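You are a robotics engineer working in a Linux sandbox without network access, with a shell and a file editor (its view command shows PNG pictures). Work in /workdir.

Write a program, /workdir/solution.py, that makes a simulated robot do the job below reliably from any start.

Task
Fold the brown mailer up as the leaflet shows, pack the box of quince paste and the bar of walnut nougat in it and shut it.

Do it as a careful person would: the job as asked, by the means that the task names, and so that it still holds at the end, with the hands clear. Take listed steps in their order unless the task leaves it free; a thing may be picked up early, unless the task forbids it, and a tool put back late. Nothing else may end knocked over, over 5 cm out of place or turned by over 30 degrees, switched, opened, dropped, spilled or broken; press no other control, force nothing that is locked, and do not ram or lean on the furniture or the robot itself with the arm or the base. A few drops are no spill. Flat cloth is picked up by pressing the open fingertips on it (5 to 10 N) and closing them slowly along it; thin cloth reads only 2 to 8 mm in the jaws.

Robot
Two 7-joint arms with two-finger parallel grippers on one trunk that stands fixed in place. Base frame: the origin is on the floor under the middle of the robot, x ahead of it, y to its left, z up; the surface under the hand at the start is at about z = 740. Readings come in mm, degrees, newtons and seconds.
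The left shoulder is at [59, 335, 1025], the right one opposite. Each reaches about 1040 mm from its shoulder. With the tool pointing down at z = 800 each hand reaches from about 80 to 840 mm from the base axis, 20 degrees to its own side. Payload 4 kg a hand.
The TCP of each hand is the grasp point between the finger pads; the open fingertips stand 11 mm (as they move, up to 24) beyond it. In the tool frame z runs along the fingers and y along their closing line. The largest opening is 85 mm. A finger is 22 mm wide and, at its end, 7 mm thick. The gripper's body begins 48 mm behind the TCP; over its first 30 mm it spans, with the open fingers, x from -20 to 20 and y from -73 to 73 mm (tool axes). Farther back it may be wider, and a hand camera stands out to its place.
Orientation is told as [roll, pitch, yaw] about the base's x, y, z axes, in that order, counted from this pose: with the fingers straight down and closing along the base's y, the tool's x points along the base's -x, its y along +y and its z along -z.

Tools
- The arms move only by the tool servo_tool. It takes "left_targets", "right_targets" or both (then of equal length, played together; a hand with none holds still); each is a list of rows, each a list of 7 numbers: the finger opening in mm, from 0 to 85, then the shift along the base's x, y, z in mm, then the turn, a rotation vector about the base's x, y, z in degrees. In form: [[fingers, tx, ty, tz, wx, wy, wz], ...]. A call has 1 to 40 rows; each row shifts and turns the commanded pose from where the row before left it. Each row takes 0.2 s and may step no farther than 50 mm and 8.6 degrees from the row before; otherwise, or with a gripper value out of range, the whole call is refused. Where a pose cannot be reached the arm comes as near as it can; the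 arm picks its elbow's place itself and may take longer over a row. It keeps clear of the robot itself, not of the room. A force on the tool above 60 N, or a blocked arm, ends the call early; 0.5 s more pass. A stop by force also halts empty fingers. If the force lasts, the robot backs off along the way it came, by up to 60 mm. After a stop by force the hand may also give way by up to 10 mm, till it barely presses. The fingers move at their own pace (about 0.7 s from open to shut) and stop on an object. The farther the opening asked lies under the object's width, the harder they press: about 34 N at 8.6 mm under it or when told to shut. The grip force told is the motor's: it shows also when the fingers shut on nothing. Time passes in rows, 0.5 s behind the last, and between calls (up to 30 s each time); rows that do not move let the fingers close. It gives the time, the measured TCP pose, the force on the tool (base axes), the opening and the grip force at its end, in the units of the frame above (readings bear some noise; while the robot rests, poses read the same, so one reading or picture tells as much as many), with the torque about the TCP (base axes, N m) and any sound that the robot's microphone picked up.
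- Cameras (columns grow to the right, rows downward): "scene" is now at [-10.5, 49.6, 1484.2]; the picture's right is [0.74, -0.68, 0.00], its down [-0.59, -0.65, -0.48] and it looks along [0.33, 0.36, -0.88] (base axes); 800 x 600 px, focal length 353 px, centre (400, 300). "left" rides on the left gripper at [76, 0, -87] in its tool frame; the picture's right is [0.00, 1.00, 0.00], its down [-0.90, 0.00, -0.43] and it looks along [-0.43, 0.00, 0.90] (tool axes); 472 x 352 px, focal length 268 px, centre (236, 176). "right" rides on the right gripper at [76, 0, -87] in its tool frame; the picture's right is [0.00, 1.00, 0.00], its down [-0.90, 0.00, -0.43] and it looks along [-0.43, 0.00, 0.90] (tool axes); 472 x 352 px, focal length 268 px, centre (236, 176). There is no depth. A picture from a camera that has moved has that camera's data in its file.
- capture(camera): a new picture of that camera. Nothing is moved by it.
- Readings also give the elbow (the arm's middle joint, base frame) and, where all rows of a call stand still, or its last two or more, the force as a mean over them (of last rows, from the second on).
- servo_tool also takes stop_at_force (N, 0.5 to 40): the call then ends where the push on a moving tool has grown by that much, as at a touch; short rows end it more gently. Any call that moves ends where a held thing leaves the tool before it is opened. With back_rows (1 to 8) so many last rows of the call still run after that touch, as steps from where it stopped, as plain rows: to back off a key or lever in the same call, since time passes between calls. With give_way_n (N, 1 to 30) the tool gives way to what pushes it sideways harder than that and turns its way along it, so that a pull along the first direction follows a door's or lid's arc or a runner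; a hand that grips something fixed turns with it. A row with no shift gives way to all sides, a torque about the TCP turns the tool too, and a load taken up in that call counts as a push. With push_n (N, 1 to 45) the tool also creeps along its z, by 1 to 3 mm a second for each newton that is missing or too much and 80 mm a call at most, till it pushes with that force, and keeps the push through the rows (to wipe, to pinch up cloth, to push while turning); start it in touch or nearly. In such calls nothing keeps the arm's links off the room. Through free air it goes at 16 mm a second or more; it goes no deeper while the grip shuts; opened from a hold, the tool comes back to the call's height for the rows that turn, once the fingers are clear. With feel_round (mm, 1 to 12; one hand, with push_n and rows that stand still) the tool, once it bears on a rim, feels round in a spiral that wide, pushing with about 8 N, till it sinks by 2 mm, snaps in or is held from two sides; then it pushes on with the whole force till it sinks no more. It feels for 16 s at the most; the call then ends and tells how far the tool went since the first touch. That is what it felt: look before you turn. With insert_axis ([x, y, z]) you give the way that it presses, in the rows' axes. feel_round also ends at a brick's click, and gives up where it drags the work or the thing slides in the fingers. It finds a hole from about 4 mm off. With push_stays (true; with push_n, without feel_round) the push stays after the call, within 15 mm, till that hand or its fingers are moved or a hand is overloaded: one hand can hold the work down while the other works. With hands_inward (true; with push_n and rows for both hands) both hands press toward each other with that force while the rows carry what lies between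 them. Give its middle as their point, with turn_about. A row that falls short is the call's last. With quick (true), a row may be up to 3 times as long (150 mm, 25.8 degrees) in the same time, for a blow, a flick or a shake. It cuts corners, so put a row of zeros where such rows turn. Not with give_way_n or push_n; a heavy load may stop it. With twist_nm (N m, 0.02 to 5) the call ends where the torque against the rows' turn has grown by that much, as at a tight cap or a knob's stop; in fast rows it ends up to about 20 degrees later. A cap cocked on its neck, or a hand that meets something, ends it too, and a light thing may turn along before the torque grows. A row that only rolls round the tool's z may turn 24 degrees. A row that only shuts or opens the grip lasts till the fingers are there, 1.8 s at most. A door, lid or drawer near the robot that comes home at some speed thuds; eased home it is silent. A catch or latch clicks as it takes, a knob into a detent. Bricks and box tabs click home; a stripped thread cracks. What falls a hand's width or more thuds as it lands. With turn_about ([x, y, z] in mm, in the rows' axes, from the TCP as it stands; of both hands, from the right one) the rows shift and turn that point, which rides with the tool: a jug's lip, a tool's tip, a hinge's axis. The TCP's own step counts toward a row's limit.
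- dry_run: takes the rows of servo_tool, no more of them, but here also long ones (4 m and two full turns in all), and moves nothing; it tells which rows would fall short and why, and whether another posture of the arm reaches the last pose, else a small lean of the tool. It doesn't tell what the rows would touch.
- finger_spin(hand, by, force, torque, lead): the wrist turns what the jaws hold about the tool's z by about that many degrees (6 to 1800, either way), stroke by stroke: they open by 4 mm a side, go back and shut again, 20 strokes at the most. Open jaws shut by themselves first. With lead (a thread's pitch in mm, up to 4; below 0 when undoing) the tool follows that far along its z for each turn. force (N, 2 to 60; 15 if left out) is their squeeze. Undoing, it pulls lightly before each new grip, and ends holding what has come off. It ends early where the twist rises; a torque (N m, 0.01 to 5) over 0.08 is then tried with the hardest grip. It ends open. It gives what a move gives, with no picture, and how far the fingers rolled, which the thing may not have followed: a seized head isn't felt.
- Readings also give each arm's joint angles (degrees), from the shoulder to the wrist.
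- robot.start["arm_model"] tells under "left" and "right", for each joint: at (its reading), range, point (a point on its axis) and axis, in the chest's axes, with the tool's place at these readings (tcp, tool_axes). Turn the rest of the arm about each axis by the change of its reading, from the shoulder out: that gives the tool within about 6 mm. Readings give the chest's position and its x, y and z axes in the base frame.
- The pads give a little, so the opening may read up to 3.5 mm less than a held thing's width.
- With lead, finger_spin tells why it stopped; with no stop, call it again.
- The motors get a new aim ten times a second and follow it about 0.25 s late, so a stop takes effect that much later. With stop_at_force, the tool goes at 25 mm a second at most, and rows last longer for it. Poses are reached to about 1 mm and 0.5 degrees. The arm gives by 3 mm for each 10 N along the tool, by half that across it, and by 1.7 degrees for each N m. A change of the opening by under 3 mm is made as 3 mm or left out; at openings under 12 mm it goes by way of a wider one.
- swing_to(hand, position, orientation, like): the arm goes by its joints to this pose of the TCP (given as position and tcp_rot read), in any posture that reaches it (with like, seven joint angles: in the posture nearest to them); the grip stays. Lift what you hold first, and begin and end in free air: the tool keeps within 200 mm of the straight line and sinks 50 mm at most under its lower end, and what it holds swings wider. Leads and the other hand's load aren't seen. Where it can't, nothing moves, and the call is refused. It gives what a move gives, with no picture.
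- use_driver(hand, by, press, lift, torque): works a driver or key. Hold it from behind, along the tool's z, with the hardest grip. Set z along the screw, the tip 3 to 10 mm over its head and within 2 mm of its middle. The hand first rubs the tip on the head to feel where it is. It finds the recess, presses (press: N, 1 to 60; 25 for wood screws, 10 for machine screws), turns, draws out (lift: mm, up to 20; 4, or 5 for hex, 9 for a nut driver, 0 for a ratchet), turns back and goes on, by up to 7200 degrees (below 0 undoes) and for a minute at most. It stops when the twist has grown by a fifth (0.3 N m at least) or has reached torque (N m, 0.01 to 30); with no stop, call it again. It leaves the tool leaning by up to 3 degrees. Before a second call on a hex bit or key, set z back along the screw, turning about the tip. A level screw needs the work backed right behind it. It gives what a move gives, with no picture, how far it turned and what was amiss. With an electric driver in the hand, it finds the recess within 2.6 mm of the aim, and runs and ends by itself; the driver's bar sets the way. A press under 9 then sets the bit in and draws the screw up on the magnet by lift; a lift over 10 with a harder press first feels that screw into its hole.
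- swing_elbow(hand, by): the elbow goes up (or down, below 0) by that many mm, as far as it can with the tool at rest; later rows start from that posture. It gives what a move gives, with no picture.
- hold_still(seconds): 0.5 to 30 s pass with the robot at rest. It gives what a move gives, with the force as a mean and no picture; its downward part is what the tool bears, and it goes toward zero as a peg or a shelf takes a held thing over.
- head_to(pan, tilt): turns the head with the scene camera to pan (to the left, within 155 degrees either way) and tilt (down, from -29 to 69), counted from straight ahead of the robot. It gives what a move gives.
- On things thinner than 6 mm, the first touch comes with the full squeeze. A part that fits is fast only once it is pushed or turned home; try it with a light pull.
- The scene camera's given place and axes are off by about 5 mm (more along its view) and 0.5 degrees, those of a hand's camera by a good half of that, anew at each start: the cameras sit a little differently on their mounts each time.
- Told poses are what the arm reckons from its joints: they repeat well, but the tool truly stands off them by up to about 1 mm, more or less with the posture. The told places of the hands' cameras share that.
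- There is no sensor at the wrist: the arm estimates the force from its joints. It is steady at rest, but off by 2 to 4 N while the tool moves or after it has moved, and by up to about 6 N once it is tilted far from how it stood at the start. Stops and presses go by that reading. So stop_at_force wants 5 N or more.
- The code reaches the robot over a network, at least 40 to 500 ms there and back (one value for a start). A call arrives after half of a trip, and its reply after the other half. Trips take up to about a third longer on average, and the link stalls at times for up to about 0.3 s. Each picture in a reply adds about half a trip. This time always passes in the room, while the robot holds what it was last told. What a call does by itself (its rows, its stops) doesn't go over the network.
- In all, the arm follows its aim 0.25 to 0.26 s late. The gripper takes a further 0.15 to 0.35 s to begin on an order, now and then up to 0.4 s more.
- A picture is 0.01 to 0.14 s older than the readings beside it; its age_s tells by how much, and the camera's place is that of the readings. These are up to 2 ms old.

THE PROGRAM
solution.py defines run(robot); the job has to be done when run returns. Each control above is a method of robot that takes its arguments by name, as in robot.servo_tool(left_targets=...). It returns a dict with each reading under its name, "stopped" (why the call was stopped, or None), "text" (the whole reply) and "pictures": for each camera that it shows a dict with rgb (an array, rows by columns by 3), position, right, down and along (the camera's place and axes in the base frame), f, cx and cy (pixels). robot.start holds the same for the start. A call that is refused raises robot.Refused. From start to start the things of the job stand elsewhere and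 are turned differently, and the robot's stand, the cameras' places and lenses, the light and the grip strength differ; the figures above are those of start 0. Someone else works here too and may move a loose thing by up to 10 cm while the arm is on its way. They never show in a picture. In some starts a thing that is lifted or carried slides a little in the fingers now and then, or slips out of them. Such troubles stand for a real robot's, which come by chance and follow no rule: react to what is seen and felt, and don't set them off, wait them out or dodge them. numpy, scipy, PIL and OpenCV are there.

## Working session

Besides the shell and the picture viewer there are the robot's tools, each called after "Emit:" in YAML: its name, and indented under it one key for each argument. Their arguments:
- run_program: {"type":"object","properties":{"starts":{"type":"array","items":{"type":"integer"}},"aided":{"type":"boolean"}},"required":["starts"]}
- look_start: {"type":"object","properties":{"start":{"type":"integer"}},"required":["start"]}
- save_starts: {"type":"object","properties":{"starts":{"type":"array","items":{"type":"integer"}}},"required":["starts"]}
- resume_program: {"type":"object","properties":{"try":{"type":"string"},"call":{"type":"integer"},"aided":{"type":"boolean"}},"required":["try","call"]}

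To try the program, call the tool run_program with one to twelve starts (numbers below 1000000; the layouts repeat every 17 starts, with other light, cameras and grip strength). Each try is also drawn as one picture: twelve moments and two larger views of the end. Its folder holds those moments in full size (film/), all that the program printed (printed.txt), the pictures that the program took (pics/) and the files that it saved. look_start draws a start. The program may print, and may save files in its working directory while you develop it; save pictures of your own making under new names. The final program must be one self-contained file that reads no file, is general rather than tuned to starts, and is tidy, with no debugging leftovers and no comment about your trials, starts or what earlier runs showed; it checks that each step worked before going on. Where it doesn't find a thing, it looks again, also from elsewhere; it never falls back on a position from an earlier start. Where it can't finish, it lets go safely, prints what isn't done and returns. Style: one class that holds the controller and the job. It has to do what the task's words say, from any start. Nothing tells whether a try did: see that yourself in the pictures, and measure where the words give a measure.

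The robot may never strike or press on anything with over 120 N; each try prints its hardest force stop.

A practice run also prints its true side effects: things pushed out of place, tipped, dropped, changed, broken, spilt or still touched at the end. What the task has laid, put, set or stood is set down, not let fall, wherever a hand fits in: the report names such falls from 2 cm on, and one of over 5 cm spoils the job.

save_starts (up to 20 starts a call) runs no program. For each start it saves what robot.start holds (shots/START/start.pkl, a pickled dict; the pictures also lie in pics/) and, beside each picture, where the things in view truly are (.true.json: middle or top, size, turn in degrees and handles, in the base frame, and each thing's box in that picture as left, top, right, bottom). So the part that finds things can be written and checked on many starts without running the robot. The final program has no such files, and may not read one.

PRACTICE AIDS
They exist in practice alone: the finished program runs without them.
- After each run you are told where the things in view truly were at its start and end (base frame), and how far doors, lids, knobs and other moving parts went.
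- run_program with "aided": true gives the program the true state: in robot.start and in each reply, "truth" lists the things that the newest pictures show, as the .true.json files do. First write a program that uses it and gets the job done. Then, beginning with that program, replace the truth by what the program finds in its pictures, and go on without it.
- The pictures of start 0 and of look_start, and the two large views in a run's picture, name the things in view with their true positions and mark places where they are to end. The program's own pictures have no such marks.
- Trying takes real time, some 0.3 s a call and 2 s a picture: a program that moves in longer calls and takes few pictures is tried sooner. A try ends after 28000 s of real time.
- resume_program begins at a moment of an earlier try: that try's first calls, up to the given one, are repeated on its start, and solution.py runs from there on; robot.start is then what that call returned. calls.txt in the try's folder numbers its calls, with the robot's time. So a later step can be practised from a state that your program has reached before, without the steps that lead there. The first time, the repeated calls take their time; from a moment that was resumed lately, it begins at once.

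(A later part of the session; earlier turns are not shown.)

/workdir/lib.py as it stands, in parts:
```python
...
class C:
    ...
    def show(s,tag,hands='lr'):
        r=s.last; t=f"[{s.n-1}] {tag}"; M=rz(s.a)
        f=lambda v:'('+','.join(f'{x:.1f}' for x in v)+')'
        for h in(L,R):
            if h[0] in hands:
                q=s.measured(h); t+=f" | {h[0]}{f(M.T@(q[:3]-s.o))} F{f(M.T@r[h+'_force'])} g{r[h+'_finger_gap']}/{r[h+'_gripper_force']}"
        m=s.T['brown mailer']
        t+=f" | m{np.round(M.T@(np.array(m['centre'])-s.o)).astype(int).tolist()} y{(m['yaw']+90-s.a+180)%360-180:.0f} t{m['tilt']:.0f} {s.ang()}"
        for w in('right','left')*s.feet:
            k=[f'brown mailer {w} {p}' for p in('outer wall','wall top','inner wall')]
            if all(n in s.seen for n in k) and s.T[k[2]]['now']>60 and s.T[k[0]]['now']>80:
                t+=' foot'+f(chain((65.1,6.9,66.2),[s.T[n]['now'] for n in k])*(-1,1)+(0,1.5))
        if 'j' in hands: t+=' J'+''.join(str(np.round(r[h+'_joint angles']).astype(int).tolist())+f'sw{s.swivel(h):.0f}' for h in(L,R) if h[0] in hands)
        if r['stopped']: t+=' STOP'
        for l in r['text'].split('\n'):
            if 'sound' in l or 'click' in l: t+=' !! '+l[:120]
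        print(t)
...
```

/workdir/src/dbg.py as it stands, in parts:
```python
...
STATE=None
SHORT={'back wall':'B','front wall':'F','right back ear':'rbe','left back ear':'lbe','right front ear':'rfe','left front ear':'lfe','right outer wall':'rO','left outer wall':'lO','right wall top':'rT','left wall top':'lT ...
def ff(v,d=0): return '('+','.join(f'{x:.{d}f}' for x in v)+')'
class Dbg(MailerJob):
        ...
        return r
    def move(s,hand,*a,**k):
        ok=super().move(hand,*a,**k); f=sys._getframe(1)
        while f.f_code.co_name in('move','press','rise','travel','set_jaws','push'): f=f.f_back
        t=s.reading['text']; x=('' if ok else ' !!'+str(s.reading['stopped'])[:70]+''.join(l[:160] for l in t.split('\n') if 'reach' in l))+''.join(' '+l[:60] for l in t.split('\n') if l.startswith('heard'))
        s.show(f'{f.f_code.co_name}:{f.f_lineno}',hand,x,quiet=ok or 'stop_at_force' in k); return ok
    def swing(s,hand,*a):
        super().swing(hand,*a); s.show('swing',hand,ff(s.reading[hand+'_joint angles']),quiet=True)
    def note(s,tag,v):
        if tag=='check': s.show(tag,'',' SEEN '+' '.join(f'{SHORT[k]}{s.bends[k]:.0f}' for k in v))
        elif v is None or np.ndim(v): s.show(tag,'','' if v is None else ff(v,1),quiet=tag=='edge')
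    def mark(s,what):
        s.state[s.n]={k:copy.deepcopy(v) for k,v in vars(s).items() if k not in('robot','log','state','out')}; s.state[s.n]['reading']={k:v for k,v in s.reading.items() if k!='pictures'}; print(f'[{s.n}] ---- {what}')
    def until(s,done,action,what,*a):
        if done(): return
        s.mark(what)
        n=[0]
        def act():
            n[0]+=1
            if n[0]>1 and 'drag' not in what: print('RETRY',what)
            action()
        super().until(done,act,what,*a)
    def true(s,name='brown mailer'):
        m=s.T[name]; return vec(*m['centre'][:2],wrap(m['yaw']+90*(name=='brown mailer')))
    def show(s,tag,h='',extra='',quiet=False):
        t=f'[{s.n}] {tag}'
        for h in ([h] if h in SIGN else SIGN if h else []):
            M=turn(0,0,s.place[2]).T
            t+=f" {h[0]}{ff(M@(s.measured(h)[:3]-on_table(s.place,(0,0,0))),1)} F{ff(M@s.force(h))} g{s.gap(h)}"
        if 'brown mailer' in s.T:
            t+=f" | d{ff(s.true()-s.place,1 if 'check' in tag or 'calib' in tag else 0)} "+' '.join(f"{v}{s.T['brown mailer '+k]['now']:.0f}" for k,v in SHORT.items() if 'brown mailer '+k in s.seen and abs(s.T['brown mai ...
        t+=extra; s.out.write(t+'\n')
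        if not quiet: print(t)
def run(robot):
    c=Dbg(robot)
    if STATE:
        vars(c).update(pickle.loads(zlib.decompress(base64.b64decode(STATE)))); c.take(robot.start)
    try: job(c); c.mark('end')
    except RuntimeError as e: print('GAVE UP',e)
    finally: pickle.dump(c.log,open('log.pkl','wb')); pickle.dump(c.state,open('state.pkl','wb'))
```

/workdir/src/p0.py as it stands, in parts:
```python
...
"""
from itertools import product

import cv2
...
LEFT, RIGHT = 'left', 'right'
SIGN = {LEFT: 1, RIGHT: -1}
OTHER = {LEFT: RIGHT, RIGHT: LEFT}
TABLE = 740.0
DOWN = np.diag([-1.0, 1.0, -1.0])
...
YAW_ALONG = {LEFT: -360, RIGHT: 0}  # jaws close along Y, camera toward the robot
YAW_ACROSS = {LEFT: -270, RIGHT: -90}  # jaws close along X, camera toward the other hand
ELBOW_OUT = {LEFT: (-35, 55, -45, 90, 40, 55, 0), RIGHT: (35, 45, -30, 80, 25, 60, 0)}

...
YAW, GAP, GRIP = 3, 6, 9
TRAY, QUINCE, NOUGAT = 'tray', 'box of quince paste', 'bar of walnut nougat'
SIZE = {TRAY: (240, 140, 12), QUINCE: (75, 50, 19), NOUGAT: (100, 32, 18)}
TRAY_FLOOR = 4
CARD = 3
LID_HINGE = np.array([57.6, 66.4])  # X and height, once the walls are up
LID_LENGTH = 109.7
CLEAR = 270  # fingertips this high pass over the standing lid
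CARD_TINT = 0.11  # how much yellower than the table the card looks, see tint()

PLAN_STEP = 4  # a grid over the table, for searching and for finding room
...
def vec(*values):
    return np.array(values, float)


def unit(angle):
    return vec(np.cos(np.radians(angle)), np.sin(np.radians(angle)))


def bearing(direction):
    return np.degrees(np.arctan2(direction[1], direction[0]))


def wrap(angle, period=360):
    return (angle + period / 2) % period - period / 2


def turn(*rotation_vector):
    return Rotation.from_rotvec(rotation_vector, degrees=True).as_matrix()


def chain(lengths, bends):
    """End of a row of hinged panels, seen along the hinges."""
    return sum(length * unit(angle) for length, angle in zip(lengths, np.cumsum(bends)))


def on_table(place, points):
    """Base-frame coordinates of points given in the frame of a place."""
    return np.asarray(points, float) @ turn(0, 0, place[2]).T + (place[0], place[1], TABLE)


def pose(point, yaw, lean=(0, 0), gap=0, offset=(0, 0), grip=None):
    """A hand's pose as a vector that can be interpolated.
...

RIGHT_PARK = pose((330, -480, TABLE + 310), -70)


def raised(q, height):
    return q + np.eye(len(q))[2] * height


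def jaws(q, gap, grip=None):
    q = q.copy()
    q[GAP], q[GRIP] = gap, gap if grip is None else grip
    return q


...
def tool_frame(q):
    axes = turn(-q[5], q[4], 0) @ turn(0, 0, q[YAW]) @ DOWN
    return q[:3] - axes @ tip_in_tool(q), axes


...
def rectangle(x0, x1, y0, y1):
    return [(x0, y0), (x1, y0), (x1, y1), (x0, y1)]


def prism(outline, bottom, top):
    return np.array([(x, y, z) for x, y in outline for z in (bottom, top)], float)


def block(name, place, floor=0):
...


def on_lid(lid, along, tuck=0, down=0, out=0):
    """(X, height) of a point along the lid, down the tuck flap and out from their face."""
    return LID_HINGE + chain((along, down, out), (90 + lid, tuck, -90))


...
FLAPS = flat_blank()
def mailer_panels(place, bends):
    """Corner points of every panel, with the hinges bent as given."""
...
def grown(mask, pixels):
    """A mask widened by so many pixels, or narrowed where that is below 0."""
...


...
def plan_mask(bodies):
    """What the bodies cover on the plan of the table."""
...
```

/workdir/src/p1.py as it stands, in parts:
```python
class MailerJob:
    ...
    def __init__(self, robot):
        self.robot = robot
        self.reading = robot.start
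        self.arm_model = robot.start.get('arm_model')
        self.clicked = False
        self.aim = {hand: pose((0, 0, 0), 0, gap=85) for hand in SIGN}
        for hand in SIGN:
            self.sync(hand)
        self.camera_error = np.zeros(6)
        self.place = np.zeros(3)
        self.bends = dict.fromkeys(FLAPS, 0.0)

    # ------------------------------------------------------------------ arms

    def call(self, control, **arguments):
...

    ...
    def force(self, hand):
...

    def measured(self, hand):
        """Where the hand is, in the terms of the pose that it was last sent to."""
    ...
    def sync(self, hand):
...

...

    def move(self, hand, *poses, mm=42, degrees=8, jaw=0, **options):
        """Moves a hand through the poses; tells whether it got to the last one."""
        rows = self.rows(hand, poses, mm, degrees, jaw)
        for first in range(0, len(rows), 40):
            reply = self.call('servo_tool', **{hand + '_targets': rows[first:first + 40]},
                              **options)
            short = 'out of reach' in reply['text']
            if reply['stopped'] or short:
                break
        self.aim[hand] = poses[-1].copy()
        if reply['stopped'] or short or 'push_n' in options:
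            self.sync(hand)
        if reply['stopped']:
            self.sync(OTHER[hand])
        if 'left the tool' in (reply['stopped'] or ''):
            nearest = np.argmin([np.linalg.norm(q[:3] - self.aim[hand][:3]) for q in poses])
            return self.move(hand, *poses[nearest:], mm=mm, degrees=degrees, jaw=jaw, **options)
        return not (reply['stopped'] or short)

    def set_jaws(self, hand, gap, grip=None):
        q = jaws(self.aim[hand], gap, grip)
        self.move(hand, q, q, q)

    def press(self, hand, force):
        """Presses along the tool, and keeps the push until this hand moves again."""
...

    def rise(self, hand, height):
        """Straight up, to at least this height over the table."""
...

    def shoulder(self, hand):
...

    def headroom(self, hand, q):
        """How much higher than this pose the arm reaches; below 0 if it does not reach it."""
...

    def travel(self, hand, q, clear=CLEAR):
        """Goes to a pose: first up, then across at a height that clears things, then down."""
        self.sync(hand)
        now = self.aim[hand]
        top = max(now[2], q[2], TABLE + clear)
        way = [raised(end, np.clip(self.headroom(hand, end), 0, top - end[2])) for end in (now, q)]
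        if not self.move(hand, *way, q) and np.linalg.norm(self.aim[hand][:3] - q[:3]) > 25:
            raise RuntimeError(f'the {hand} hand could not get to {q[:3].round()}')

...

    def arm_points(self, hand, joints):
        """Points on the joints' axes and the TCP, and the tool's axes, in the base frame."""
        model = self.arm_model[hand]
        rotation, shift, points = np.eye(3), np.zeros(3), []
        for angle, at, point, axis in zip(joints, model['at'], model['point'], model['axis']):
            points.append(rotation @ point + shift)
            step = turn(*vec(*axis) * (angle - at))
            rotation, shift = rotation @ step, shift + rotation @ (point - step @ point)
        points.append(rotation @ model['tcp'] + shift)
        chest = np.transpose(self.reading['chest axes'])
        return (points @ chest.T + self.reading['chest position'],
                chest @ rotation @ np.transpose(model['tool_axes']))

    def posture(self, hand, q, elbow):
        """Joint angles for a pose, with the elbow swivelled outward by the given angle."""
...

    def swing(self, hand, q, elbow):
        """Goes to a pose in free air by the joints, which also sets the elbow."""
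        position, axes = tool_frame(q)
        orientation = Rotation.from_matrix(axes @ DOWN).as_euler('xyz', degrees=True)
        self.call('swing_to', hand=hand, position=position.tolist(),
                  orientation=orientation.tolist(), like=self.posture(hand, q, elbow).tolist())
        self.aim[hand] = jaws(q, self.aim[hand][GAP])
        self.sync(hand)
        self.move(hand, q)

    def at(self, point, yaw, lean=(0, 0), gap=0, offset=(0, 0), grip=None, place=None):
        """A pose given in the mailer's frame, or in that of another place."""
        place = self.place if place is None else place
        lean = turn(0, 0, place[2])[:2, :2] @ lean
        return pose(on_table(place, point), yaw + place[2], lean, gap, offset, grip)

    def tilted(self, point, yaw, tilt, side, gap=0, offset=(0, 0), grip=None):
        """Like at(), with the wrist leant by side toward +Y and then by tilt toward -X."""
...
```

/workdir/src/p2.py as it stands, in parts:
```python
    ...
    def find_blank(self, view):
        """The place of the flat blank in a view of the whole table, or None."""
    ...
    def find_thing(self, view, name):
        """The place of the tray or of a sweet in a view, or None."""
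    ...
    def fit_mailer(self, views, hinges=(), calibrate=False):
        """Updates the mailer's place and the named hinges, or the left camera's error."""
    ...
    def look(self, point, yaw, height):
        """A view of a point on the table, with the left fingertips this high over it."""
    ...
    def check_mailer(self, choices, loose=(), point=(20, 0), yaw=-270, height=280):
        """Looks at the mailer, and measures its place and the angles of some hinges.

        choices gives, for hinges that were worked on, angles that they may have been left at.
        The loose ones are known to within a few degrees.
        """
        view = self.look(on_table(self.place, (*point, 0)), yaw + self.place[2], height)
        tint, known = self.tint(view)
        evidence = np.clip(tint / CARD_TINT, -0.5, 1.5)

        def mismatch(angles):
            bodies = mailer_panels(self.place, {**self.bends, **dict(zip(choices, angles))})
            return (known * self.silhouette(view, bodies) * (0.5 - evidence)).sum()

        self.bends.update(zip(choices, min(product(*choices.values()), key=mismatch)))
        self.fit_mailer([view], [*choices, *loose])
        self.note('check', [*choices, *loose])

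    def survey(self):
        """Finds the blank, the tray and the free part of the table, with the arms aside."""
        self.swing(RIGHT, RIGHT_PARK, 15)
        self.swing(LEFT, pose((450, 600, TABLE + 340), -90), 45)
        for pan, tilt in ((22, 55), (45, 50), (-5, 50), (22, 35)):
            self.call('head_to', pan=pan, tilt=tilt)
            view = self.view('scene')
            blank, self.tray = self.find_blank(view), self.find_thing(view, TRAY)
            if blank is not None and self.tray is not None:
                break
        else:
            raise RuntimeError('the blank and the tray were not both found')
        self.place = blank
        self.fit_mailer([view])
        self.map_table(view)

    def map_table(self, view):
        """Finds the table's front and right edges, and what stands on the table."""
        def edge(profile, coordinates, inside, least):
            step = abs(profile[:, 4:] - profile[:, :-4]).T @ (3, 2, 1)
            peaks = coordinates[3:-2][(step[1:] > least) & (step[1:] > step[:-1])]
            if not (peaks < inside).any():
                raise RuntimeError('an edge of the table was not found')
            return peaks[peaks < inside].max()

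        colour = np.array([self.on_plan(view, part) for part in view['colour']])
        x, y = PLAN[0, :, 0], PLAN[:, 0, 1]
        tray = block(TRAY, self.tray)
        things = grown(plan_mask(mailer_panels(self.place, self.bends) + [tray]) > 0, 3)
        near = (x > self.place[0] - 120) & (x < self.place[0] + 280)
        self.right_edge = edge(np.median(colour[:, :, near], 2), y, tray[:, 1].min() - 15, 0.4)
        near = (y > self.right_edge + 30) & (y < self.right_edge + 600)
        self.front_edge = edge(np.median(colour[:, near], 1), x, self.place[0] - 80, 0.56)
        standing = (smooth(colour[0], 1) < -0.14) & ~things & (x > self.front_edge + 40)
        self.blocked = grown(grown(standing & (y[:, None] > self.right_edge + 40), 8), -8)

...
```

```bash
cd /workdir; cp -r src src_v1; python - <<'P'
s=open('src/p1.py').read()
a=s.index("    def move(self"); b=s.index("    def set_jaws")
s=s[:a]+'''    def move(self, hand, *poses, mm=42, degrees=8, jaw=0, **options):
        """Moves a hand through the poses. With stop_at_force, tells whether it was free to."""
        rows = self.rows(hand, poses, mm, degrees, jaw)
        for first in range(0, len(rows), 40):
            reply = self.call('servo_tool', **{hand + '_targets': rows[first:first + 40]},
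                              **options)
            if reply['stopped']:
                break
        self.aim[hand] = poses[-1].copy()
        if reply['stopped'] or 'out of reach' in reply['text'] or 'push_n' in options:
            self.sync(hand)
        if not reply['stopped']:
            if np.linalg.norm(self.aim[hand][:3] - poses[-1][:3]) > 25:
                raise RuntimeError(f'the {hand} arm does not reach {poses[-1][:3].round()}')
            return True
        self.sync(OTHER[hand])
        if 'left the tool' in reply['stopped'] and not self.carrying:
            nearest = np.argmin([np.linalg.norm(q[:3] - self.aim[hand][:3]) for q in poses])
            return self.move(hand, *poses[nearest:], mm=mm, degrees=degrees, jaw=jaw, **options)
        if 'stop_at_force' not in options:
            raise RuntimeError(reply['stopped'])
        return False

'''+s[b:]
a=s.index("    def travel(self"); b=s.index("    def arm_points")
s=s[:a]+'''    def travel(self, hand, q, clear=CLEAR, elbow=None):
        """Goes to a pose: first up, then across at a height that clears things, then down.

        For a wide turn, or to set the elbow, the arm goes across by its joints.
        """
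        self.sync(hand)
        now = self.aim[hand]
        top = max(now[2], q[2], TABLE + clear)
        up, over = (raised(end, np.clip(self.headroom(hand, end), 0, top - end[2]))
                    for end in (now, q))
        if elbow is None and abs(q[YAW] - now[YAW]) < 60:
            self.move(hand, up, over, q)
            return
        if up[2] > now[2] + 10:
            self.move(hand, up)
        self.swing(hand, over, ELBOW[hand] if elbow is None else elbow)
        self.move(hand, over, q)

    def park_right(self):
        """Takes the right hand out to its own side."""
        if self.aim[RIGHT][1] > RIGHT_PARK[1] + 10:
            self.rise(RIGHT, 130)
            self.move(RIGHT, self.aim[RIGHT] - np.eye(10)[1] * 150)
            self.travel(RIGHT, RIGHT_PARK, 0)

    def withdraw(self):
        """Lets go of what the hands hold, and lifts them clear."""
        if self.carrying:
            self.set_down()
        for hand in SIGN:
            self.sync(hand)
            if self.aim[hand][2] < TABLE + CLEAR - 20:
                self.move(hand, raised(self.aim[hand], 3))
                if 1 < self.gap(hand) < 20:
                    self.set_jaws(hand, 26)
                self.rise(hand, CLEAR if hand == LEFT else 130)
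        self.park_right()

'''+s[b:]
a=s.index("    def swing(self"); b=s.index("    def at(self")
s=s[:a]+'''    def swing(self, hand, q, elbow):
        """Goes to a pose in free air by the joints, if the robot finds a way for that."""
        position, axes = tool_frame(q)
        orientation = Rotation.from_matrix(axes @ DOWN).as_euler('xyz', degrees=True)
        with suppress(self.robot.Refused):
            self.call('swing_to', hand=hand, position=position.tolist(),
                      orientation=orientation.tolist(), like=self.posture(hand, q, elbow).tolist())
            self.aim[hand] = jaws(q, self.aim[hand][GAP])
            self.sync(hand)

'''+s[b:]
s=s.replace("""        self.clicked = False
        self.aim""","""        self.clicked = False
        self.carrying = False
        self.aim""")
s=s.replace("""        self.bends = dict.fromkeys(FLAPS, 0.0)
""","""        self.bends = dict.fromkeys(FLAPS, 0.0)
        self.things = {}
        self.tray_home = None
""")
open('src/p1.py','w').write(s)

s=open('src/p0.py').read()
s=s.replace("from itertools import product\n","from contextlib import suppress\nfrom itertools import product\n")
s=s.replace("ELBOW_OUT = {","ELBOW = {LEFT: 45, RIGHT: 15}  # how far it is swivelled outward\nELBOW_OUT = {")
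s=s.replace("TRAY_FLOOR = 4\n","""TRAY_FLOOR = 4
# How a sweet is taken: its size between the jaws, their opening, the hand's yaw against the
# sweet's length, and how far the sweet's middle lies from the jaws.
GRASP = {QUINCE: (75, 85, -270, 0), NOUGAT: (32, 52, -180, -18)}
# Where it is set down in the box, with the yaw and the lean that keep the hand off the walls.
BERTH = {QUINCE: ((27, 8), -360, (-8, 0)), NOUGAT: ((-22, -22), -270, (15, 0))}
""")
open('src/p0.py','w').write(s)

s=open('src/p2.py').read()
s=s.replace("""        self.swing(RIGHT, RIGHT_PARK, 15)
        self.swing(LEFT, pose((450, 600, TABLE + 340), -90), 45)
""","""        self.travel(RIGHT, RIGHT_PARK, elbow=ELBOW[RIGHT])
        self.travel(LEFT, LEFT_PARK, elbow=ELBOW[LEFT])
""")
s=s.replace("""            blank, self.tray = self.find_blank(view), self.find_thing(view, TRAY)
            if blank is not None and self.tray is not None:""","""            blank, tray = self.find_blank(view), self.find_thing(view, TRAY)
            if blank is not None and tray is not None:""")
s=s.replace("        self.place = blank\n","        self.place, self.things[TRAY] = blank, tray\n")
s=s.replace("block(TRAY, self.tray)","block(TRAY, self.things[TRAY])")
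s=s.replace("""        self.note('check', [*choices, *loose])
""","""        self.note('check', [*choices, *loose])
        return view
""")
open('src/p2.py','w').write(s)
s=open('src/p0.py').read()
s=s.replace("RIGHT_PARK = pose((330, -480, TABLE + 310), -70)\n","RIGHT_PARK = pose((330, -480, TABLE + 310), -70)\nLEFT_PARK = pose((450, 600, TABLE + 340), -90)\n")
open('src/p0.py','w').write(s)
P
cat > src/p3.py <<'P'
    # ------------------------------------------------------------------ making room

    def until(self, done, action, check, what, tries=3):
        """Repeats an action, and a look at what came of it, until it has worked."""
        for _ in range(tries):
            if done():
                return
            try:
                action()
            except (RuntimeError, self.robot.Refused) as hitch:
                print(f'A try to {what} broke off: {hitch}')
                self.withdraw()
            check()
        if not done():
            raise RuntimeError(f'could not {what}')

    def choose_work_spots(self):
        """Places that both hands reach: one for the flat blank, one for the half-made box.

        Tells whether the tray is in their way.
        """
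        def bodies(place):
            finger_room = on_table(place, prism(rectangle(280, 332, -62, 42), 0, 0))
            return mailer_panels(place, self.bends) + [finger_room]

        def cost(place):
            hit = (plan_mask(bodies(place)) * self.blocked).sum()
            return 3 * hit + abs(place[1] - 245) + 3 * abs(place[0] - x - 10)

        x = max(self.front_edge + 143, 345)
        y = max(self.right_edge + 245, 221)
        self.blank_spot = min((vec(x + dx, y + dy, 0) for dx in (0, 5, 10)
                               for dy in range(0, 121, 8)), key=cost)
        self.box_spot = vec(495, max(self.right_edge + 245, 240), 0)
        room = plan_mask(bodies(self.blank_spot) + bodies(self.box_spot)) > 0
        return (grown(room, 20) * plan_mask([block(TRAY, self.things[TRAY])])).any()

    def locate(self, name):
        """Finds the tray or a sweet from above; where it is gone, from farther off as well."""
        expected = self.things.get(name, self.things[TRAY])
        for height in (CLEAR, 380, None):
            if height is None:
                self.travel(LEFT, LEFT_PARK)
                expected = self.find_thing(self.view('scene'), name)
                if expected is None:
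                    break
            place = self.find_thing(self.look(expected, -180, height or CLEAR), name)
            if place is not None:
                self.things[name] = place
                return
        raise RuntimeError(f'the {name} was not found')

    def slide_tray(self, goal, by_its_end=False):
        """Slides the tray over the table by its rim, until it is seen to be at the goal."""
        def tray():
            x, y, heading = self.things[TRAY]
            return vec(x, y, goal[2] + wrap(heading - goal[2], 180))

        def slide():
            start = tray()
            if by_its_end:
                spot, yaw = (-119, -47), -270
            elif abs(start[2] + goal[2]) < 180:
                spot, yaw = (-60, 69), -180
            else:
                spot, yaw = (60, -69), -360

            def rim(place, gap, grip=None):
                return self.at((*spot, 5.5), yaw, gap=gap, grip=grip, place=place)

            self.travel(LEFT, raised(rim(start, 26), 25))
            if not self.move(LEFT, rim(start, 26), mm=4, stop_at_force=10):
                raise RuntimeError('a finger landed on the tray')
            self.move(LEFT, *[rim(start, 4, 0)] * 3)
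            if self.gap(LEFT) < 1:
                raise RuntimeError('the jaws missed its rim')
            corner = goal
            if abs(start[0] - goal[0]) > 150:
                corner = min(start[0], goal[0]), *(goal if goal[0] > start[0] else start)[1:]
            self.move(LEFT, rim(corner, 4, 0), rim(goal, 4, 0), mm=15, degrees=4)
            self.things[TRAY] = goal.copy()
            self.set_jaws(LEFT, 26)

        self.locate(TRAY)
        if self.tray_home is None:
            self.tray_home = tray()
        self.until(lambda: (abs(tray() - goal) < (10, 10, 4)).all(), slide,
                   lambda: self.locate(TRAY), 'slide the tray', 4)

    def drag_blank(self, goal):
        """Drags the flat blank to the goal with two fingertips pressed on it."""
        def miss():
            self.place[2] = wrap(self.place[2])
            return goal - self.place

        def drag():
            step = np.clip(miss(), (-120, -220, -35), (120, 220, 35))
            if step[0] < -30:
                step[1:] *= (0.3, 0)  # away from what stands behind it, before it turns
            stroke = 1.25 * step + np.clip(step, (-3, -3, -3), (3, 3, 3))  # the fingertips slip
            yaw = wrap(self.place[2] + 230 - 90, 180) - 230 - self.place[2]
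            start = self.at((65, 0, -2), yaw, gap=85)
            self.travel(LEFT, raised(start, 15))
            self.move(LEFT, start, mm=5)
            self.move(LEFT, self.at((65, 0, -2), yaw, gap=85, place=self.place + stroke),
                      mm=12, degrees=3)
            self.place = self.place + step

        self.until(lambda: (abs(miss()) < (5, 9, 3.5)).all(), drag, self.check_blank,
                   'drag the blank', 10)

    def blank_view(self, yaw, height=340):
        return self.look(on_table(self.place, (60, 0, 0)), yaw, height)

    def check_blank(self):
        view = self.blank_view(-90)
        place = self.find_blank(view)
        if place is None:
            self.survey()
            view = self.blank_view(-90)
        else:
            self.place = place
        self.fit_mailer([view])
        self.note('blank', None)

    def calibrate(self):
        """Views of the blank from three sides tell how the left camera sits on its mount."""
        views = [self.blank_view(yaw, height)
                 for yaw, height in ((-90, 340), (-180, 280), (-270, 340))]
        self.fit_mailer(views, calibrate=True)
        self.note('calibrated', self.camera_error)

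    def make_room(self):
        self.survey()
        seen_from_afar = self.place.copy()
        self.check_blank()
        shift = (self.place - seen_from_afar)[:2]
        if np.linalg.norm(shift) < 20:
            self.front_edge, self.right_edge = (self.front_edge, self.right_edge) + shift
            self.blocked = np.roll(self.blocked, np.round(shift / PLAN_STEP).astype(int), (1, 0))
        tray_in_the_way = self.choose_work_spots()
        self.note('spots', (self.front_edge, self.right_edge, *self.blank_spot))
        if tray_in_the_way:
            side = min(self.right_edge + 80, self.blank_spot[1] - 190)
            self.slide_tray(vec(self.blank_spot[0] + 362, side, 0))
        self.drag_blank(self.blank_spot)
        self.calibrate()

P
cat > src/p4.py <<'P'
    # ------------------------------------------------------------------ folding the walls

    def pin(self, hand, q, force=36):
        """Holds the blank down with closed fingers. The blank goes along if they creep."""
        self.travel(hand, raised(q, 12), *((CLEAR, ELBOW[LEFT]) if hand == LEFT else (150,)))
        self.move(hand, raised(q, 1.5), mm=6)
        before = self.measured(hand)
        self.press(hand, force)
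        self.place[:2] += (self.measured(hand) - before)[:2]

    def lift_edge(self, hand, finger, reach, length, arc):
        """Presses a fingertip against the edge of a flat flap and lifts it by friction.

        finger(x, z) is the pose at x from a hinge, and the edge is expected at reach. arc
        lists the angles of the flap, which has the given length, each with how far the aim
        lies inside the edge. Gives the height of the table and the reach, as felt.
        """
        outward = unit(bearing((finger(1, 0) - finger(0, 0))))
        push = arc[0][1]
        self.move(hand, finger(reach + 8, 10))
        self.move(hand, finger(reach + 8, -2.5), mm=4)
        ground = self.measured(hand)[2] - TABLE
        felt = reach
        for _ in range(2):
            self.move(hand, finger(felt - push, ground - 2), mm=3)
            lag = (self.measured(hand) - self.aim[hand])[:2] @ outward
            felt = np.clip(felt - push + lag, reach - 4, reach + 4)
            if lag > push - 2.5:
                break
        self.note('edge', (ground, felt, lag))
        self.move(hand, *[finger(*((felt - length, ground) + (length - inside) * unit(angle)))
                          for angle, inside in arc], mm=2.5)
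        return ground, felt if lag > 3 else reach

    def fold_front_wall(self):
        def finger(x, z, lean=0):
            return self.at((-56.5 - x, -30, z), 0, (-lean, 0), offset=(-11, 0))

        def behind(angle, radius, lean):
            return finger(*(chain((radius, 1.5), (angle, -90)) + (0, 1.5)), lean)

        self.pin(LEFT, self.at((42, -30, CARD), -90, (15, 0)))
        self.travel(RIGHT, finger(72, 100), 0)
        edge = self.lift_edge(RIGHT, finger, 64.5, 64.5, ((10, 11), (20, 11), (30, 10), (45, 7)))[1]
        self.place[:2] += unit(self.place[2]) * (64.5 - edge)
        self.move(RIGHT, finger(60, 28), finger(72, 18), finger(72, 4), mm=8)
        self.move(RIGHT, *[finger(*((64.5 - push) * unit(angle) - (0, 13)))
                           for angle, push in ((16, 6), (30, 6), (45, 5), (60, 3), (75, 2))], mm=5)
        self.move(RIGHT, behind(90, 50, 0), behind(105, 50, 5), behind(120, 48, 12),
                  behind(135, 46, 18), behind(147, 45, 22), mm=5)
        self.move(RIGHT, behind(157, 45, 22), behind(167, 45, 22), mm=3)
        self.move(RIGHT, finger(-25, 42, 18), finger(-5, 50, 10), finger(35, 60), finger(45, 120),
                  mm=12)

    def check_front_wall(self):
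        self.park_right()
        self.check_mailer({'front wall': (0, 15, 30, 72, 82)}, ['left front ear'], (40, 0), -90)
        if self.bends['front wall'] > 65:
            self.bends.update({f'{side} front ear': -22 for side in SIGN})

    def fold_back_wall(self):
        """Lifts the far edge of the lid, takes the lid by its wing and folds it over."""
        def finger(x, z):
            return self.at((56.5 + x, -10, z), -360, offset=(11, 0))

        def hand(x, z, lean, gap=70, grip=None):
            return self.at((56.5 + x, 110, z), -90, (lean, 0), gap, (0, gap / 2), grip)

        def pushing(wall, lid, lean, overlap=32):
            return hand(*(chain((65, 94), (wall, lid)) - overlap * unit(90 - lean) + (0, 1.5)),
                        lean)

        def holding(wall, along=62, gap=CARD, grip=0, lean=0):
            return hand(*(chain((65, along), (wall, 90 - wall - lean)) + 1.5), lean, gap, grip)

        self.travel(LEFT, finger(200, 280), elbow=60)
        self.pin(RIGHT, self.at((-22, -10, 5), 0, (-12, 0)))
        self.move(LEFT, finger(241, 150))
        edge = self.lift_edge(LEFT, finger, 233.5, 233.5,
                              ((4, 9), (8, 8.5), (14, 8.5), (22, 9.5), (28, 11.5)))[1]
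        self.place[:2] += unit(self.place[2]) * (edge - 233.5)
        self.move(LEFT, finger(228, 50), finger(240, 30), finger(240, 3), mm=15)
        self.move(LEFT, *[finger(*(228 * unit(angle) - (0, 17)))
                          for angle in (5, 12, 20, 30, 40, 55)], mm=10)
        self.move(LEFT, *[finger(*(radius * unit(angle) - (0, 17)))
                          for angle, radius in ((40, 232), (25, 236), (15, 245))],
                  finger(235, 130), finger(220, 200), mm=25)
        self.travel(LEFT, hand(180, 200, 12), 0)
        self.move(LEFT, hand(175, 30, 12), hand(168, 5, 12), mm=30)
        self.move(LEFT, pushing(8, 14, 12, 34), pushing(18, 24, 12), pushing(34, 31, 8),
                  pushing(52, 36, 0), mm=10)
        self.move(LEFT, holding(52, gap=10, grip=10), jaw=8)
        self.move(LEFT, *[holding(52)] * 4)
        if self.gap(LEFT) < 1.2:
            raise RuntimeError('the lid is not in the jaws')
        self.move(LEFT, holding(62, 65), holding(75, 68), holding(90, 69), mm=5)
        for along in range(62, 40, -5):
            self.move(LEFT, holding(90, along), mm=4)
            if self.force(LEFT)[2] > 5:
                break
        along = self.measured(LEFT)[2] - TABLE - 66
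        self.move(LEFT, *[holding(wall, along) for wall in (90, 105, 120, 130, 140, 150, 160)],
                  mm=5)
        self.move(LEFT, *[holding(wall, along) for wall in (140, 125, 110, 95)],
                  holding(80, along, lean=8), mm=10, degrees=4)
        self.set_jaws(LEFT, 20)
        self.move(LEFT, raised(self.aim[LEFT], 10) + np.r_[70 * unit(self.place[2] + 90), [0] * 8])

    def check_back_wall(self):
        self.park_right()
        self.check_mailer({'back wall': range(0, 90, 8), 'lid': range(-20, 40, 10)},
                          ['front wall', 'tuck flap'], (40, 0), -90, 300)

    def fold_ear(self, hand, end):
        side, way = SIGN[hand], 1 if end == 'back' else -1
        wall = self.bends['back wall'] if end == 'back' else self.bends['front wall'] - 4
        cos, sin = unit(np.clip(wall, 62, 82))
        up, inward, out = vec(way * cos, 0, sin), vec(-way * sin, 0, cos), vec(0, side, 0)

        def behind(angle, clear=0, radius=38):
            along = unit(angle) @ (out, inward)
            normal = unit(angle - 90) @ (out, inward)
            finger = 11 * abs(normal[0]) + 5 * abs(side * normal[1] - normal[2])
            point = (way * 56.5, side * 90, 1.5) + 30 * up + radius * along
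            return self.at(point + normal * (1.5 + clear + finger), YAW_ALONG[hand], (0, side * 45))

        self.move(hand, raised(behind(-20, 24, 68), 90), behind(-20, 24, 68), behind(-20, 20))
        self.move(hand, *map(behind, (-20, 0, 20, 45, 70, 90, 110, 130, 145, 160)), mm=7)
        self.move(hand, behind(130, 4), behind(100, 4), behind(70, 8), behind(70, 30),
                  raised(behind(70, 45), 70), mm=15)

    def fold_ears(self, hand):
        beside = self.at((0, SIGN[hand] * 220, 160), YAW_ALONG[hand], (0, SIGN[hand] * 45))
        if hand == LEFT:
            self.travel(LEFT, beside, elbow=60)
            self.pin(RIGHT, self.at((-15, -10, 5), 0, (-8, 0)))
        else:
            self.pin(LEFT, self.at((-5, 50, CARD), -90))
            self.travel(RIGHT, beside, 0)
        for end in ('back', 'front'):
            if self.bends[f'{hand} {end} ear'] < 50:
                self.fold_ear(hand, end)

    def check_ears(self, hand):
        self.park_right()
        self.check_mailer({f'{hand} {end} ear': (-20, 0, 30, 76) for end in ('back', 'front')},
                          ['front wall', 'back wall', 'lid'], (10, 0),
                          -90 if hand == LEFT else -270, 300)

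    def crease_side_wall(self, hand):
        """Lifts a side wall by its edge and creases its inner half down."""
        side = SIGN[hand]

        def finger(y, z, lean=0, gap=0, thickness=6.5):
            return self.at((0, side * (93.2 + y), z), YAW_ALONG[hand], (0, side * lean), gap,
                           (0, -side * (gap / 2 + thickness)))

        def at_edge(outer, top, inner, push, lean=0):
            point = chain((65.1, 6.9, 62 - push), (outer, top, inner)) + (edge - 134, 1.5)
            return finger(*(point - 14 * unit(90 - lean)), lean)

        def face(outer, inner, down=41):
            return chain((65.1, 6.9, down, 1.5), (outer, 10, inner, -90)) + (0, 1.5)

        ground, edge = self.lift_edge(hand, finger, 134.5, 62,
                                      ((10, 10), (20, 10), (30, 9), (42, 7), (52, 6)))
        self.move(hand, finger(128, 32), finger(142, 20), finger(142, ground + 4), mm=10)
        self.move(hand, at_edge(0, 0, 16, 3), at_edge(3, 8, 25, 3), at_edge(12, 8, 33, 2, 5),
                  at_edge(28, 8, 38, 1, 10), mm=5)
        self.move(hand, finger(*face(48, 38), 10), finger(*face(64, 42), 10, 12),
                  finger(*face(77, 50), 10, 40), mm=7, jaw=5)
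        self.move(hand, finger(*face(84, 70), 10, 48), finger(*face(85, 86), 8, 48), mm=6, jaw=5)
        y, z = face(86, 105, 35)
        self.move(hand, finger(y, z, 0, 9.5 - y, 0), mm=3, jaw=3)
        away = finger(*face(77, 55), 10, 60, 22)
        self.move(hand, finger(*face(85, 86), 8, 48), away, raised(away, 70), mm=12, jaw=6)

    def hold_ears(self):
        """The open left hand presses on the left ears and so stands both long walls up."""
        def on_ears(wall, higher=-0.5):
            x, z = chain((47.5, 48), (wall, 90)) + (56.5, 1.5)
            return self.at((0, 97, z + higher), -90, gap=2 * x - 7)

        self.travel(LEFT, on_ears(62, 70), 0)
        self.move(LEFT, on_ears(62, 8))
        self.move(LEFT, *map(on_ears, (62, 70, 78, 85, 90)), mm=3, jaw=4)
        self.press(LEFT, 22)

    def latch_side_wall(self, hand):
        """Forks the creased wall, folds it double and presses its tabs home with the palm."""
        side, tilt = SIGN[hand], 37

        def behind(outer, lean=25, gap=56, back=0):
            y, z = chain((52, 1.5), (outer, -90)) + (0, 1.5) + back * unit(outer - lean)
            return self.at((28, side * (93.2 + y), z), YAW_ALONG[hand],
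                           (0, side * (lean + 90 - outer)), gap, (0, side * gap / 2))

        def fork(gap, z, tilt=tilt, y=1.5, grip=None):
            return self.at((28, side * (93.2 + y), z + 11 * unit(tilt)[1]), YAW_ALONG[hand],
                           (-tilt, 0), gap, (0, side * gap / 2), grip)

        def push(depth, grip, mm):
            q = raised(self.aim[hand], -depth)
            q[:2] += self.force(hand)[:2] / 2
            q[GRIP] = grip
            self.move(hand, q, mm=mm)

        self.move(hand, raised(behind(50, back=70), 50), behind(46, back=70), behind(46), mm=20)
        self.move(hand, *map(behind, (55, 65, 75, 83, 91)), mm=6)
        self.move(hand, behind(91, 12, 46), fork(35, 53, 0), mm=5, jaw=4, degrees=4)
        self.move(hand, fork(31, 46, 10), fork(30, 34), fork(30, 27), mm=5, jaw=4, degrees=5)
        self.move(hand, fork(21, 20), fork(15, 14), mm=2, jaw=3)
        if hand == RIGHT:
            self.rise(LEFT, 170)
        self.clicked = False
        self.move(hand, fork(10, 12, grip=8.3), mm=0.5)
        for _ in range(9):
            push(5, 8.3, 2)
            if self.clicked or self.force(hand)[2] > 38:
                break
        for grip in (13, 5, 13, 5, 13):
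            push(1, grip, 0.4)
            if self.clicked and grip == 13:
                break
        z = self.measured(hand)[2] - TABLE - 11 * unit(tilt)[1]
        self.move(hand, fork(16, z, y=4.5), fork(30, 25, y=12), mm=5)
        self.rise(hand, 130)

    def hold_wall(self, hand, x=0, tilt=0, slide_to=None):
        """Takes a finished side wall in the jaws and presses the box down by it."""
        def grasp(gap, grip=None):
            return self.at((x, SIGN[hand] * 89.8, 30), YAW_ALONG[hand], (-tilt, 0), gap, grip=grip)

        self.travel(hand, raised(grasp(30), 80), CLEAR if hand == LEFT else 130)
        self.move(hand, grasp(30), mm=25)
        self.move(hand, *[grasp(10, 0)] * 2)
        if not 6 < self.gap(hand) < 14:
            raise RuntimeError(f'the {hand} wall is not where it was seen')
        if slide_to is not None:
            self.place = slide_to.copy()
            self.move(hand, grasp(10, 0), mm=15, degrees=4)
        self.press(hand, 30)
        self.place[:2] += (self.measured(hand) - grasp(10))[:2]

    def let_go_of_wall(self, hand):
        self.sync(hand)
        self.move(hand, raised(self.aim[hand], 10))
        self.set_jaws(hand, 26)
        self.rise(hand, 150)

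    def fold_side_wall(self, hand):
        if hand == RIGHT:
            self.pin(LEFT, self.at((-5, 50, CARD), -90))
            self.travel(RIGHT, self.at((0, -240, 120), 0), 0)
        else:
            self.travel(LEFT, self.at((0, 300, CLEAR), self.aim[LEFT][YAW]))
            self.hold_wall(RIGHT, slide_to=self.box_spot)
            self.travel(LEFT, self.at((0, 240, 140), -360), elbow=60)
        if self.bends[f'{hand} inner wall'] < 40:
            self.crease_side_wall(hand)
        if hand == RIGHT:
            self.hold_ears()
        self.latch_side_wall(hand)
        if hand == LEFT:
            self.let_go_of_wall(RIGHT)

    def check_side_wall(self, hand):
        self.park_right()
        if self.clicked:
            self.clicked = False
            self.bends.update({f'{hand} {name}': 90 for name in (
                'outer wall', 'wall top', 'inner wall', 'front ear', 'back ear')})
            self.bends.update({'front wall': 90, 'back wall': 90, 'lid': -15})
            self.check_mailer({'lid': (-20, -10)}, ['tuck flap'], (10, 0), -270, 300)
        else:
            self.check_mailer({f'{hand} outer wall': range(0, 70, 15),
                               f'{hand} inner wall': range(0, 80, 15)},
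                              ['front wall', 'back wall', 'lid'], (10, SIGN[hand] * 60), -270, 300)

    def fold_walls(self):
        bends = self.bends
        self.until(lambda: bends['front wall'] > 65, self.fold_front_wall, self.check_front_wall,
                   'fold the front wall', 5)
        self.until(lambda: bends['back wall'] > 58, self.fold_back_wall, self.check_back_wall,
                   'fold the back wall', 5)
        for hand in (LEFT, RIGHT):
            self.until(lambda: min(bends[f'{hand} front ear'], bends[f'{hand} back ear']) > 50,
                       lambda: self.fold_ears(hand), lambda: self.check_ears(hand),
                       f'fold the {hand} ears')
        for hand in (RIGHT, LEFT):
            self.until(lambda: bends[f'{hand} wall top'] == 90, lambda: self.fold_side_wall(hand),
                       lambda: self.check_side_wall(hand), f'lock the {hand} wall', 1)

P
cat > src/p5.py <<'P'
    # ------------------------------------------------------------------ packing

    def in_mailer_frame(self, points):
        return (points - on_table(self.place, (0, 0, 0))) @ turn(0, 0, self.place[2])

    def is_packed(self, name):
        """Whether a sweet lies in the box, clear of where the flaps of the lid will go."""
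        x, y, _ = self.in_mailer_frame(block(name, self.things[name])).T
        return x.min() > -49 and x.max() < 60 and abs(y).max() < 80

    def take(self, name):
        """Hovers over a sweet until it is seen to lie still, and grips it."""
        width, opening, yaw, shift = GRASP[name]

        def grasp(grip):
            x, y, heading = self.things[name]
            return self.at((0, 0, 9.5), yaw, gap=width, offset=(shift, 0), grip=grip,
                           place=(x, y, wrap(heading, 180)))

        for clear in (CLEAR, 0, 0, 0):
            hover = raised(grasp(85), 95)
            self.travel(LEFT, hover, clear)
            place = self.find_thing(self.view(LEFT), name)
            if place is None:
                raise RuntimeError('it is no longer there')
            self.things[name] = place
            if np.linalg.norm((grasp(85) - hover)[:2]) < 12:
                break
        self.note(name, None)
        self.move(LEFT, raised(grasp(opening), 70))
        if not self.move(LEFT, grasp(opening), mm=5, stop_at_force=8):
            raise RuntimeError('a finger landed on something')
        self.move(LEFT, *[grasp(width - 2.5)] * 3)
        self.carrying = True
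        self.carry(name, raised(self.aim[LEFT], 30))

    def carry(self, name, *poses):
        """Moves with a sweet, and keeps track of where it would lie if it slipped out."""
        try:
            self.move(LEFT, *poses, mm=20, degrees=6)
        finally:
            self.things[name][:2] = self.aim[LEFT][:2]
            self.carrying = self.reading['left_gripper_force'] > 4
        if not self.carrying:
            raise RuntimeError('it is not in the jaws')

    def set_down(self):
        """Lowers what the left hand carries until it bears on something, and lets go."""
        self.move(LEFT, raised(self.aim[LEFT], TABLE + 2 - self.aim[LEFT][2]), mm=2,
                  stop_at_force=6)
        self.carrying = False
        self.set_jaws(LEFT, self.aim[LEFT][GAP], min(self.aim[LEFT][GAP] + 9, 85))
        self.move(LEFT, raised(self.aim[LEFT], 90), mm=15)

    def put_in(self, name):
        (width, _, _, shift), ((x, y), yaw, lean) = GRASP[name], BERTH[name]

        def held(*point, lean=(0, 0)):
            return self.at(point, yaw, lean, width, (shift, 0), width - 2.5)

        self.take(name)
        if self.in_mailer_frame(self.aim[LEFT][:3])[1] < -150:
            self.carry(name, held(-20, -175, 40), held(-20, -170, 92))
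        else:
            self.carry(name, raised(self.aim[LEFT], 55))
        self.carry(name, held(-10, y, 92, lean=np.minimum(lean, 0)),
                   held(x, y, 85, lean=np.minimum(lean, 0)), held(x, y, 35, lean=lean))
        self.set_down()

    def check_sweet(self, name):
        place = self.find_thing(self.check_mailer({}, ['lid'], (0, 0)), name)
        if place is None:
            self.locate(name)
        else:
            self.things[name] = place
        self.note(name, None)

    def pack(self):
        x, y, _ = self.things[TRAY]
        if np.linalg.norm((x + 60, y) - self.shoulder(LEFT)[:2]) > 640:
            side = np.clip(y, self.place[1] - 260, self.place[1] - 190)
            self.slide_tray(vec(440, side, 0), by_its_end=True)
        for name in (QUINCE, NOUGAT):
            self.locate(name)
            self.until(lambda: self.is_packed(name), lambda: self.put_in(name),
                       lambda: self.check_sweet(name), f'pack the {name}', 6)

    # ------------------------------------------------------------------ shutting

    def roll_wing(self, hand):
        """Takes a wing of the lid in the jaws and rolls it inward."""
        side = SIGN[hand]

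        def holding(angle, gap=CARD, grip=0, back=0, lean=20):
            out = vec(-unit(angle)[1], side * unit(angle)[0])
            point = (LID_HINGE[0] + back, side * 82) + 33 * out
            return self.at((*point, 131), YAW_ACROSS[hand] + side * angle, lean * out, gap,
                           grip=grip)

        self.travel(hand, raised(holding(0, 70, 70, 18), 110), 0)
        self.move(hand, holding(0, 70, 70, 18), mm=25)
        self.move(hand, holding(0, 8, 8), holding(0), holding(0), mm=4, jaw=10)
        if self.gap(hand) < 1.2:
            raise RuntimeError('the wing is not in the jaws')
        self.move(hand, *map(holding, range(15, 91, 15)), holding(117), holding(132, lean=16),
                  mm=8, degrees=6)
        self.move(hand, *map(holding, (110, 90, 72)), mm=12)
        released = holding(72, 40, 40, 8)
        self.move(hand, released, released, raised(released, 120), mm=25)

    def pinch_wing(self, hand):
        """Pinches a half-folded wing flat against the lid, so that it springs back to square."""
        side = SIGN[hand]

        def around(angle, behind, out=0, higher=0, grip=None):
            across, depth = chain((34, 1.5), (angle, -90))
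            gap = depth + 1.5 + behind
            x, z = on_lid(-10, 66, 90, depth)
            return self.tilted((x, side * (82 + across + out), z + higher), YAW_ACROSS[hand], -10,
                               side * 70, gap, (0, side * gap / 2), grip)

        self.travel(hand, around(66, 12, 70, 70), 0)
        self.move(hand, around(66, 12, 20))
        self.move(hand, around(66, 12), around(85, 12), around(102, 10), around(120, 6),
                  around(140, 2), around(155, 0), mm=4, jaw=4)
        self.move(hand, *[around(172, 0, grip=0)] * 3, mm=4, jaw=4)
        self.move(hand, around(150, 4), around(120, 10), around(95, 12), around(80, 12),
                  mm=8, jaw=6)
        self.move(hand, around(80, 12, 70, 50), mm=15)

    def fold_wing(self, hand):
        self.travel(LEFT, self.at((-20, 200, CLEAR), -270))
        self.hold_wall(OTHER[hand], -36, 12)
        if self.bends[f'{hand} lid wing'] < 40:
            self.roll_wing(hand)
        self.pinch_wing(hand)
        self.let_go_of_wall(OTHER[hand])

    def check_wing(self, hand):
        self.park_right()
        self.check_mailer({f'{hand} lid wing': (0, 20, 45, 66, 80, 94)}, ['lid', 'tuck flap'],
                          (20, 0), -90 if hand == LEFT else -270, 290)

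    def fold_tuck_flap(self):
        def holding(angle, gap=CARD, grip=0, down=24, shift=(0, 0, 0)):
            x, z = on_lid(-angle / 7, LID_LENGTH, angle, down, 1.5)
            return self.tilted(vec(x, -15, z) + shift, -90, angle * 6 / 7, -35, gap, (0, gap / 2),
                               grip)

        self.hold_wall(LEFT, -36, 12)
        self.travel(RIGHT, holding(0, 70, 70, shift=(50, -100, 60)), 0)
        self.move(RIGHT, holding(0, 70, 70, shift=(50, -40, 50)),
                  holding(0, 70, 70, shift=(50, 0, 0)), mm=25)
        self.move(RIGHT, holding(0, 8, 8), holding(0), holding(0), mm=5, jaw=10)
        if self.gap(RIGHT) < 1.2:
            raise RuntimeError('the flap is not in the jaws')
        self.move(RIGHT, *map(holding, (*range(10, 101, 10), 80, 70, 60, 50)), mm=12, degrees=6)
        self.move(RIGHT, *[holding(50, 30, 30, shift=(8, 0, 10))] * 2,
                  holding(50, 30, 30, 90, (8, -50, 10)), mm=12)
        self.let_go_of_wall(LEFT)

    def check_tuck_flap(self):
        self.park_right()
        self.check_mailer({'tuck flap': (-8, 10, 30, 50)}, ['lid'], (60, 0), -270, 300)

    def shut_lid(self):
        """A finger on the tuck flap steers it behind the front wall; then the lid is pressed."""
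        def on_rim(z, out=0):
            return self.at((-5, -91.5 - out, z), -90, (0, -76), 0, (-11, 0))

        def on_flap(lid, flap, tilt, gap, out=0, higher=0):
            x, z = on_lid(lid, LID_LENGTH, flap, 34, 1.5 + out)
            finger = 7 if lid + flap - tilt < 90 else 0
            return self.tilted((x, 0, z + higher), -270, tilt, 15, gap, (0, gap / 2 + finger))

        def on_top(x, z, tilt):
            return self.tilted((x, 0, z), -270, tilt, 15, 60, (0, -30))

        self.travel(RIGHT, on_rim(130, 70), 0)
        self.move(RIGHT, on_rim(80, 10), on_rim(76), mm=25)
        self.move(RIGHT, on_rim(56), mm=3, stop_at_force=25)
        self.travel(LEFT, on_flap(-8, 45, 0, 60, 10, 60))
        self.move(LEFT, on_flap(-8, 45, 0, 60, 10), mm=25)
        way = [on_flap(*stage) for stage in (
            (-5, 54, 0, 60), (15, 63, 0, 60), (28, 73, 0, 60), (38, 85, 5, 60), (46, 102, 10, 55),
            (50, 118, 15, 50), (58, 119, 18, 48), (64, 115, 20, 48), (70, 108, 22, 48))]
        way += [on_top(-8, 93, 22), on_top(-12, 84, 18), on_top(-12, 74, 12)]
        for q in way:
            if not self.move(LEFT, q, mm=5, jaw=4, degrees=4, stop_at_force=15):
                raise RuntimeError('a flap caught on a wall')
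        self.move(LEFT, on_top(-12, 63, 10), mm=3, stop_at_force=15)
        self.rise(LEFT, 170)

    def check_lid(self):
        self.park_right()
        self.check_mailer({'lid': (-10, 15, 30, 45, 60, 75, 91), 'tuck flap': (51, 70, 89)}, [],
                          (0, 0), -180, 280)

    def shut(self):
        bends = self.bends
        for hand in (LEFT, RIGHT):
            self.until(lambda: bends[f'{hand} lid wing'] > 82, lambda: self.fold_wing(hand),
                       lambda: self.check_wing(hand), f'fold the {hand} wing')
        self.until(lambda: bends['tuck flap'] > 35, self.fold_tuck_flap, self.check_tuck_flap,
                   'fold the tuck flap')
        self.until(lambda: bends['lid'] > 80 and bends['tuck flap'] > 75, self.shut_lid,
                   self.check_lid, 'shut the lid')

P
python - <<'P'
s=open('/workdir/src/dbg.py').read()
a=s.index("    def move(s"); b=s.index("    def true(s")
s=s[:a]+'''    def move(s,hand,*a,**k):
        ok=None
        try:
            ok=super().move(hand,*a,**k); return ok
        finally:
            f=sys._getframe(1)
            while f.f_code.co_name in('move','press','rise','travel','set_jaws','push','carry'): f=f.f_back
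            t=s.reading['text']; rr=''.join(l[:160] for l in t.split('\\n') if 'reach' in l); x=('' if ok and not rr else ' !!'+str(s.reading['stopped'])[:90]+rr)+''.join(' '+l[:60] for l in t.split('\\n') if l.startswith('heard'))
            s.show(f'{f.f_code.co_name}:{f.f_lineno}',hand,x,quiet=not rr and (ok or 'stop_at_force' in k))
    def swing(s,hand,*a):
        n=s.n; super().swing(hand,*a); s.show('swing' if s.n>n else 'SWING REFUSED',hand,ff(s.reading[hand+'_joint angles']),quiet=s.n>n)
    def note(s,tag,v):
        if tag=='check': s.show(tag,'',' SEEN '+' '.join(f'{SHORT[k]}{s.bends[k]:.0f}' for k in v),short=v)
        elif tag in (QUINCE,NOUGAT) and v is None:
            if tag in s.T:
                t=s.true(tag); d=s.things[tag]-t; d[2]=wrap(d[2],180); x=f"[{s.n}] {tag[7:]} err{ff(d,1)} at{ff(s.in_mailer_frame(vec(*s.T[tag]['centre'])))} tilt{s.T[tag].get('tilt')}"; print(x); s.out.write(x+'\\n')
        elif v is None or np.ndim(v): s.show(tag,'','' if v is None else ff(v,1),quiet=tag in('edge','blank'))
    def mark(s,what):
        s.state[s.n]={k:copy.deepcopy(v) for k,v in vars(s).items() if k not in('robot','log','state','out')}; s.state[s.n]['reading']={k:v for k,v in s.reading.items() if k!='pictures'}; x=f'[{s.n}] ---- {what}'; s.out.write(x+'\\n')
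    def until(s,done,action,check,what,*a):
        n=[0]
        def act():
            n[0]+=1; s.mark(what)
            if n[0]>1 and 'drag' not in what: print(f'[{s.n}] RETRY',what)
            action()
        super().until(done,act,check,what,*a)
'''+s[b:]
s=s.replace("def show(s,tag,h='',extra='',quiet=False):","def show(s,tag,h='',extra='',quiet=False,short=None):")
s=s.replace("""if 'brown mailer '+k in s.seen and abs(s.T['brown mailer '+k]['now'])>2.4)""","""if 'brown mailer '+k in s.seen and (k in short if short is not None else abs(s.T['brown mailer '+k]['now'])>2.4 and abs(s.T['brown mailer '+k]['now']-s.bends[k])>2.4))""")
s=s.replace("""g{s.gap(h)}\"""","""g{s.gap(h)}/{s.reading[h+'_gripper_force']:.0f}\"""")
s=s.replace("    except RuntimeError as e: print('GAVE UP',e)","    except RuntimeError as e: c.mark('gave up'); print('GAVE UP',e)")
open('/workdir/src/dbg.py','w').write(s)
P
cat > ex/m3.py <<'P'
def job(c):
    if not STATE: c.make_room()
    c.fold_walls(); c.mark('pack'); c.pack(); c.shut()
P
./mk m3; python -m pyflakes solution.py 2>/dev/null | head; grep -n "self.tray\b" solution.py
```

```text
(no output)
```

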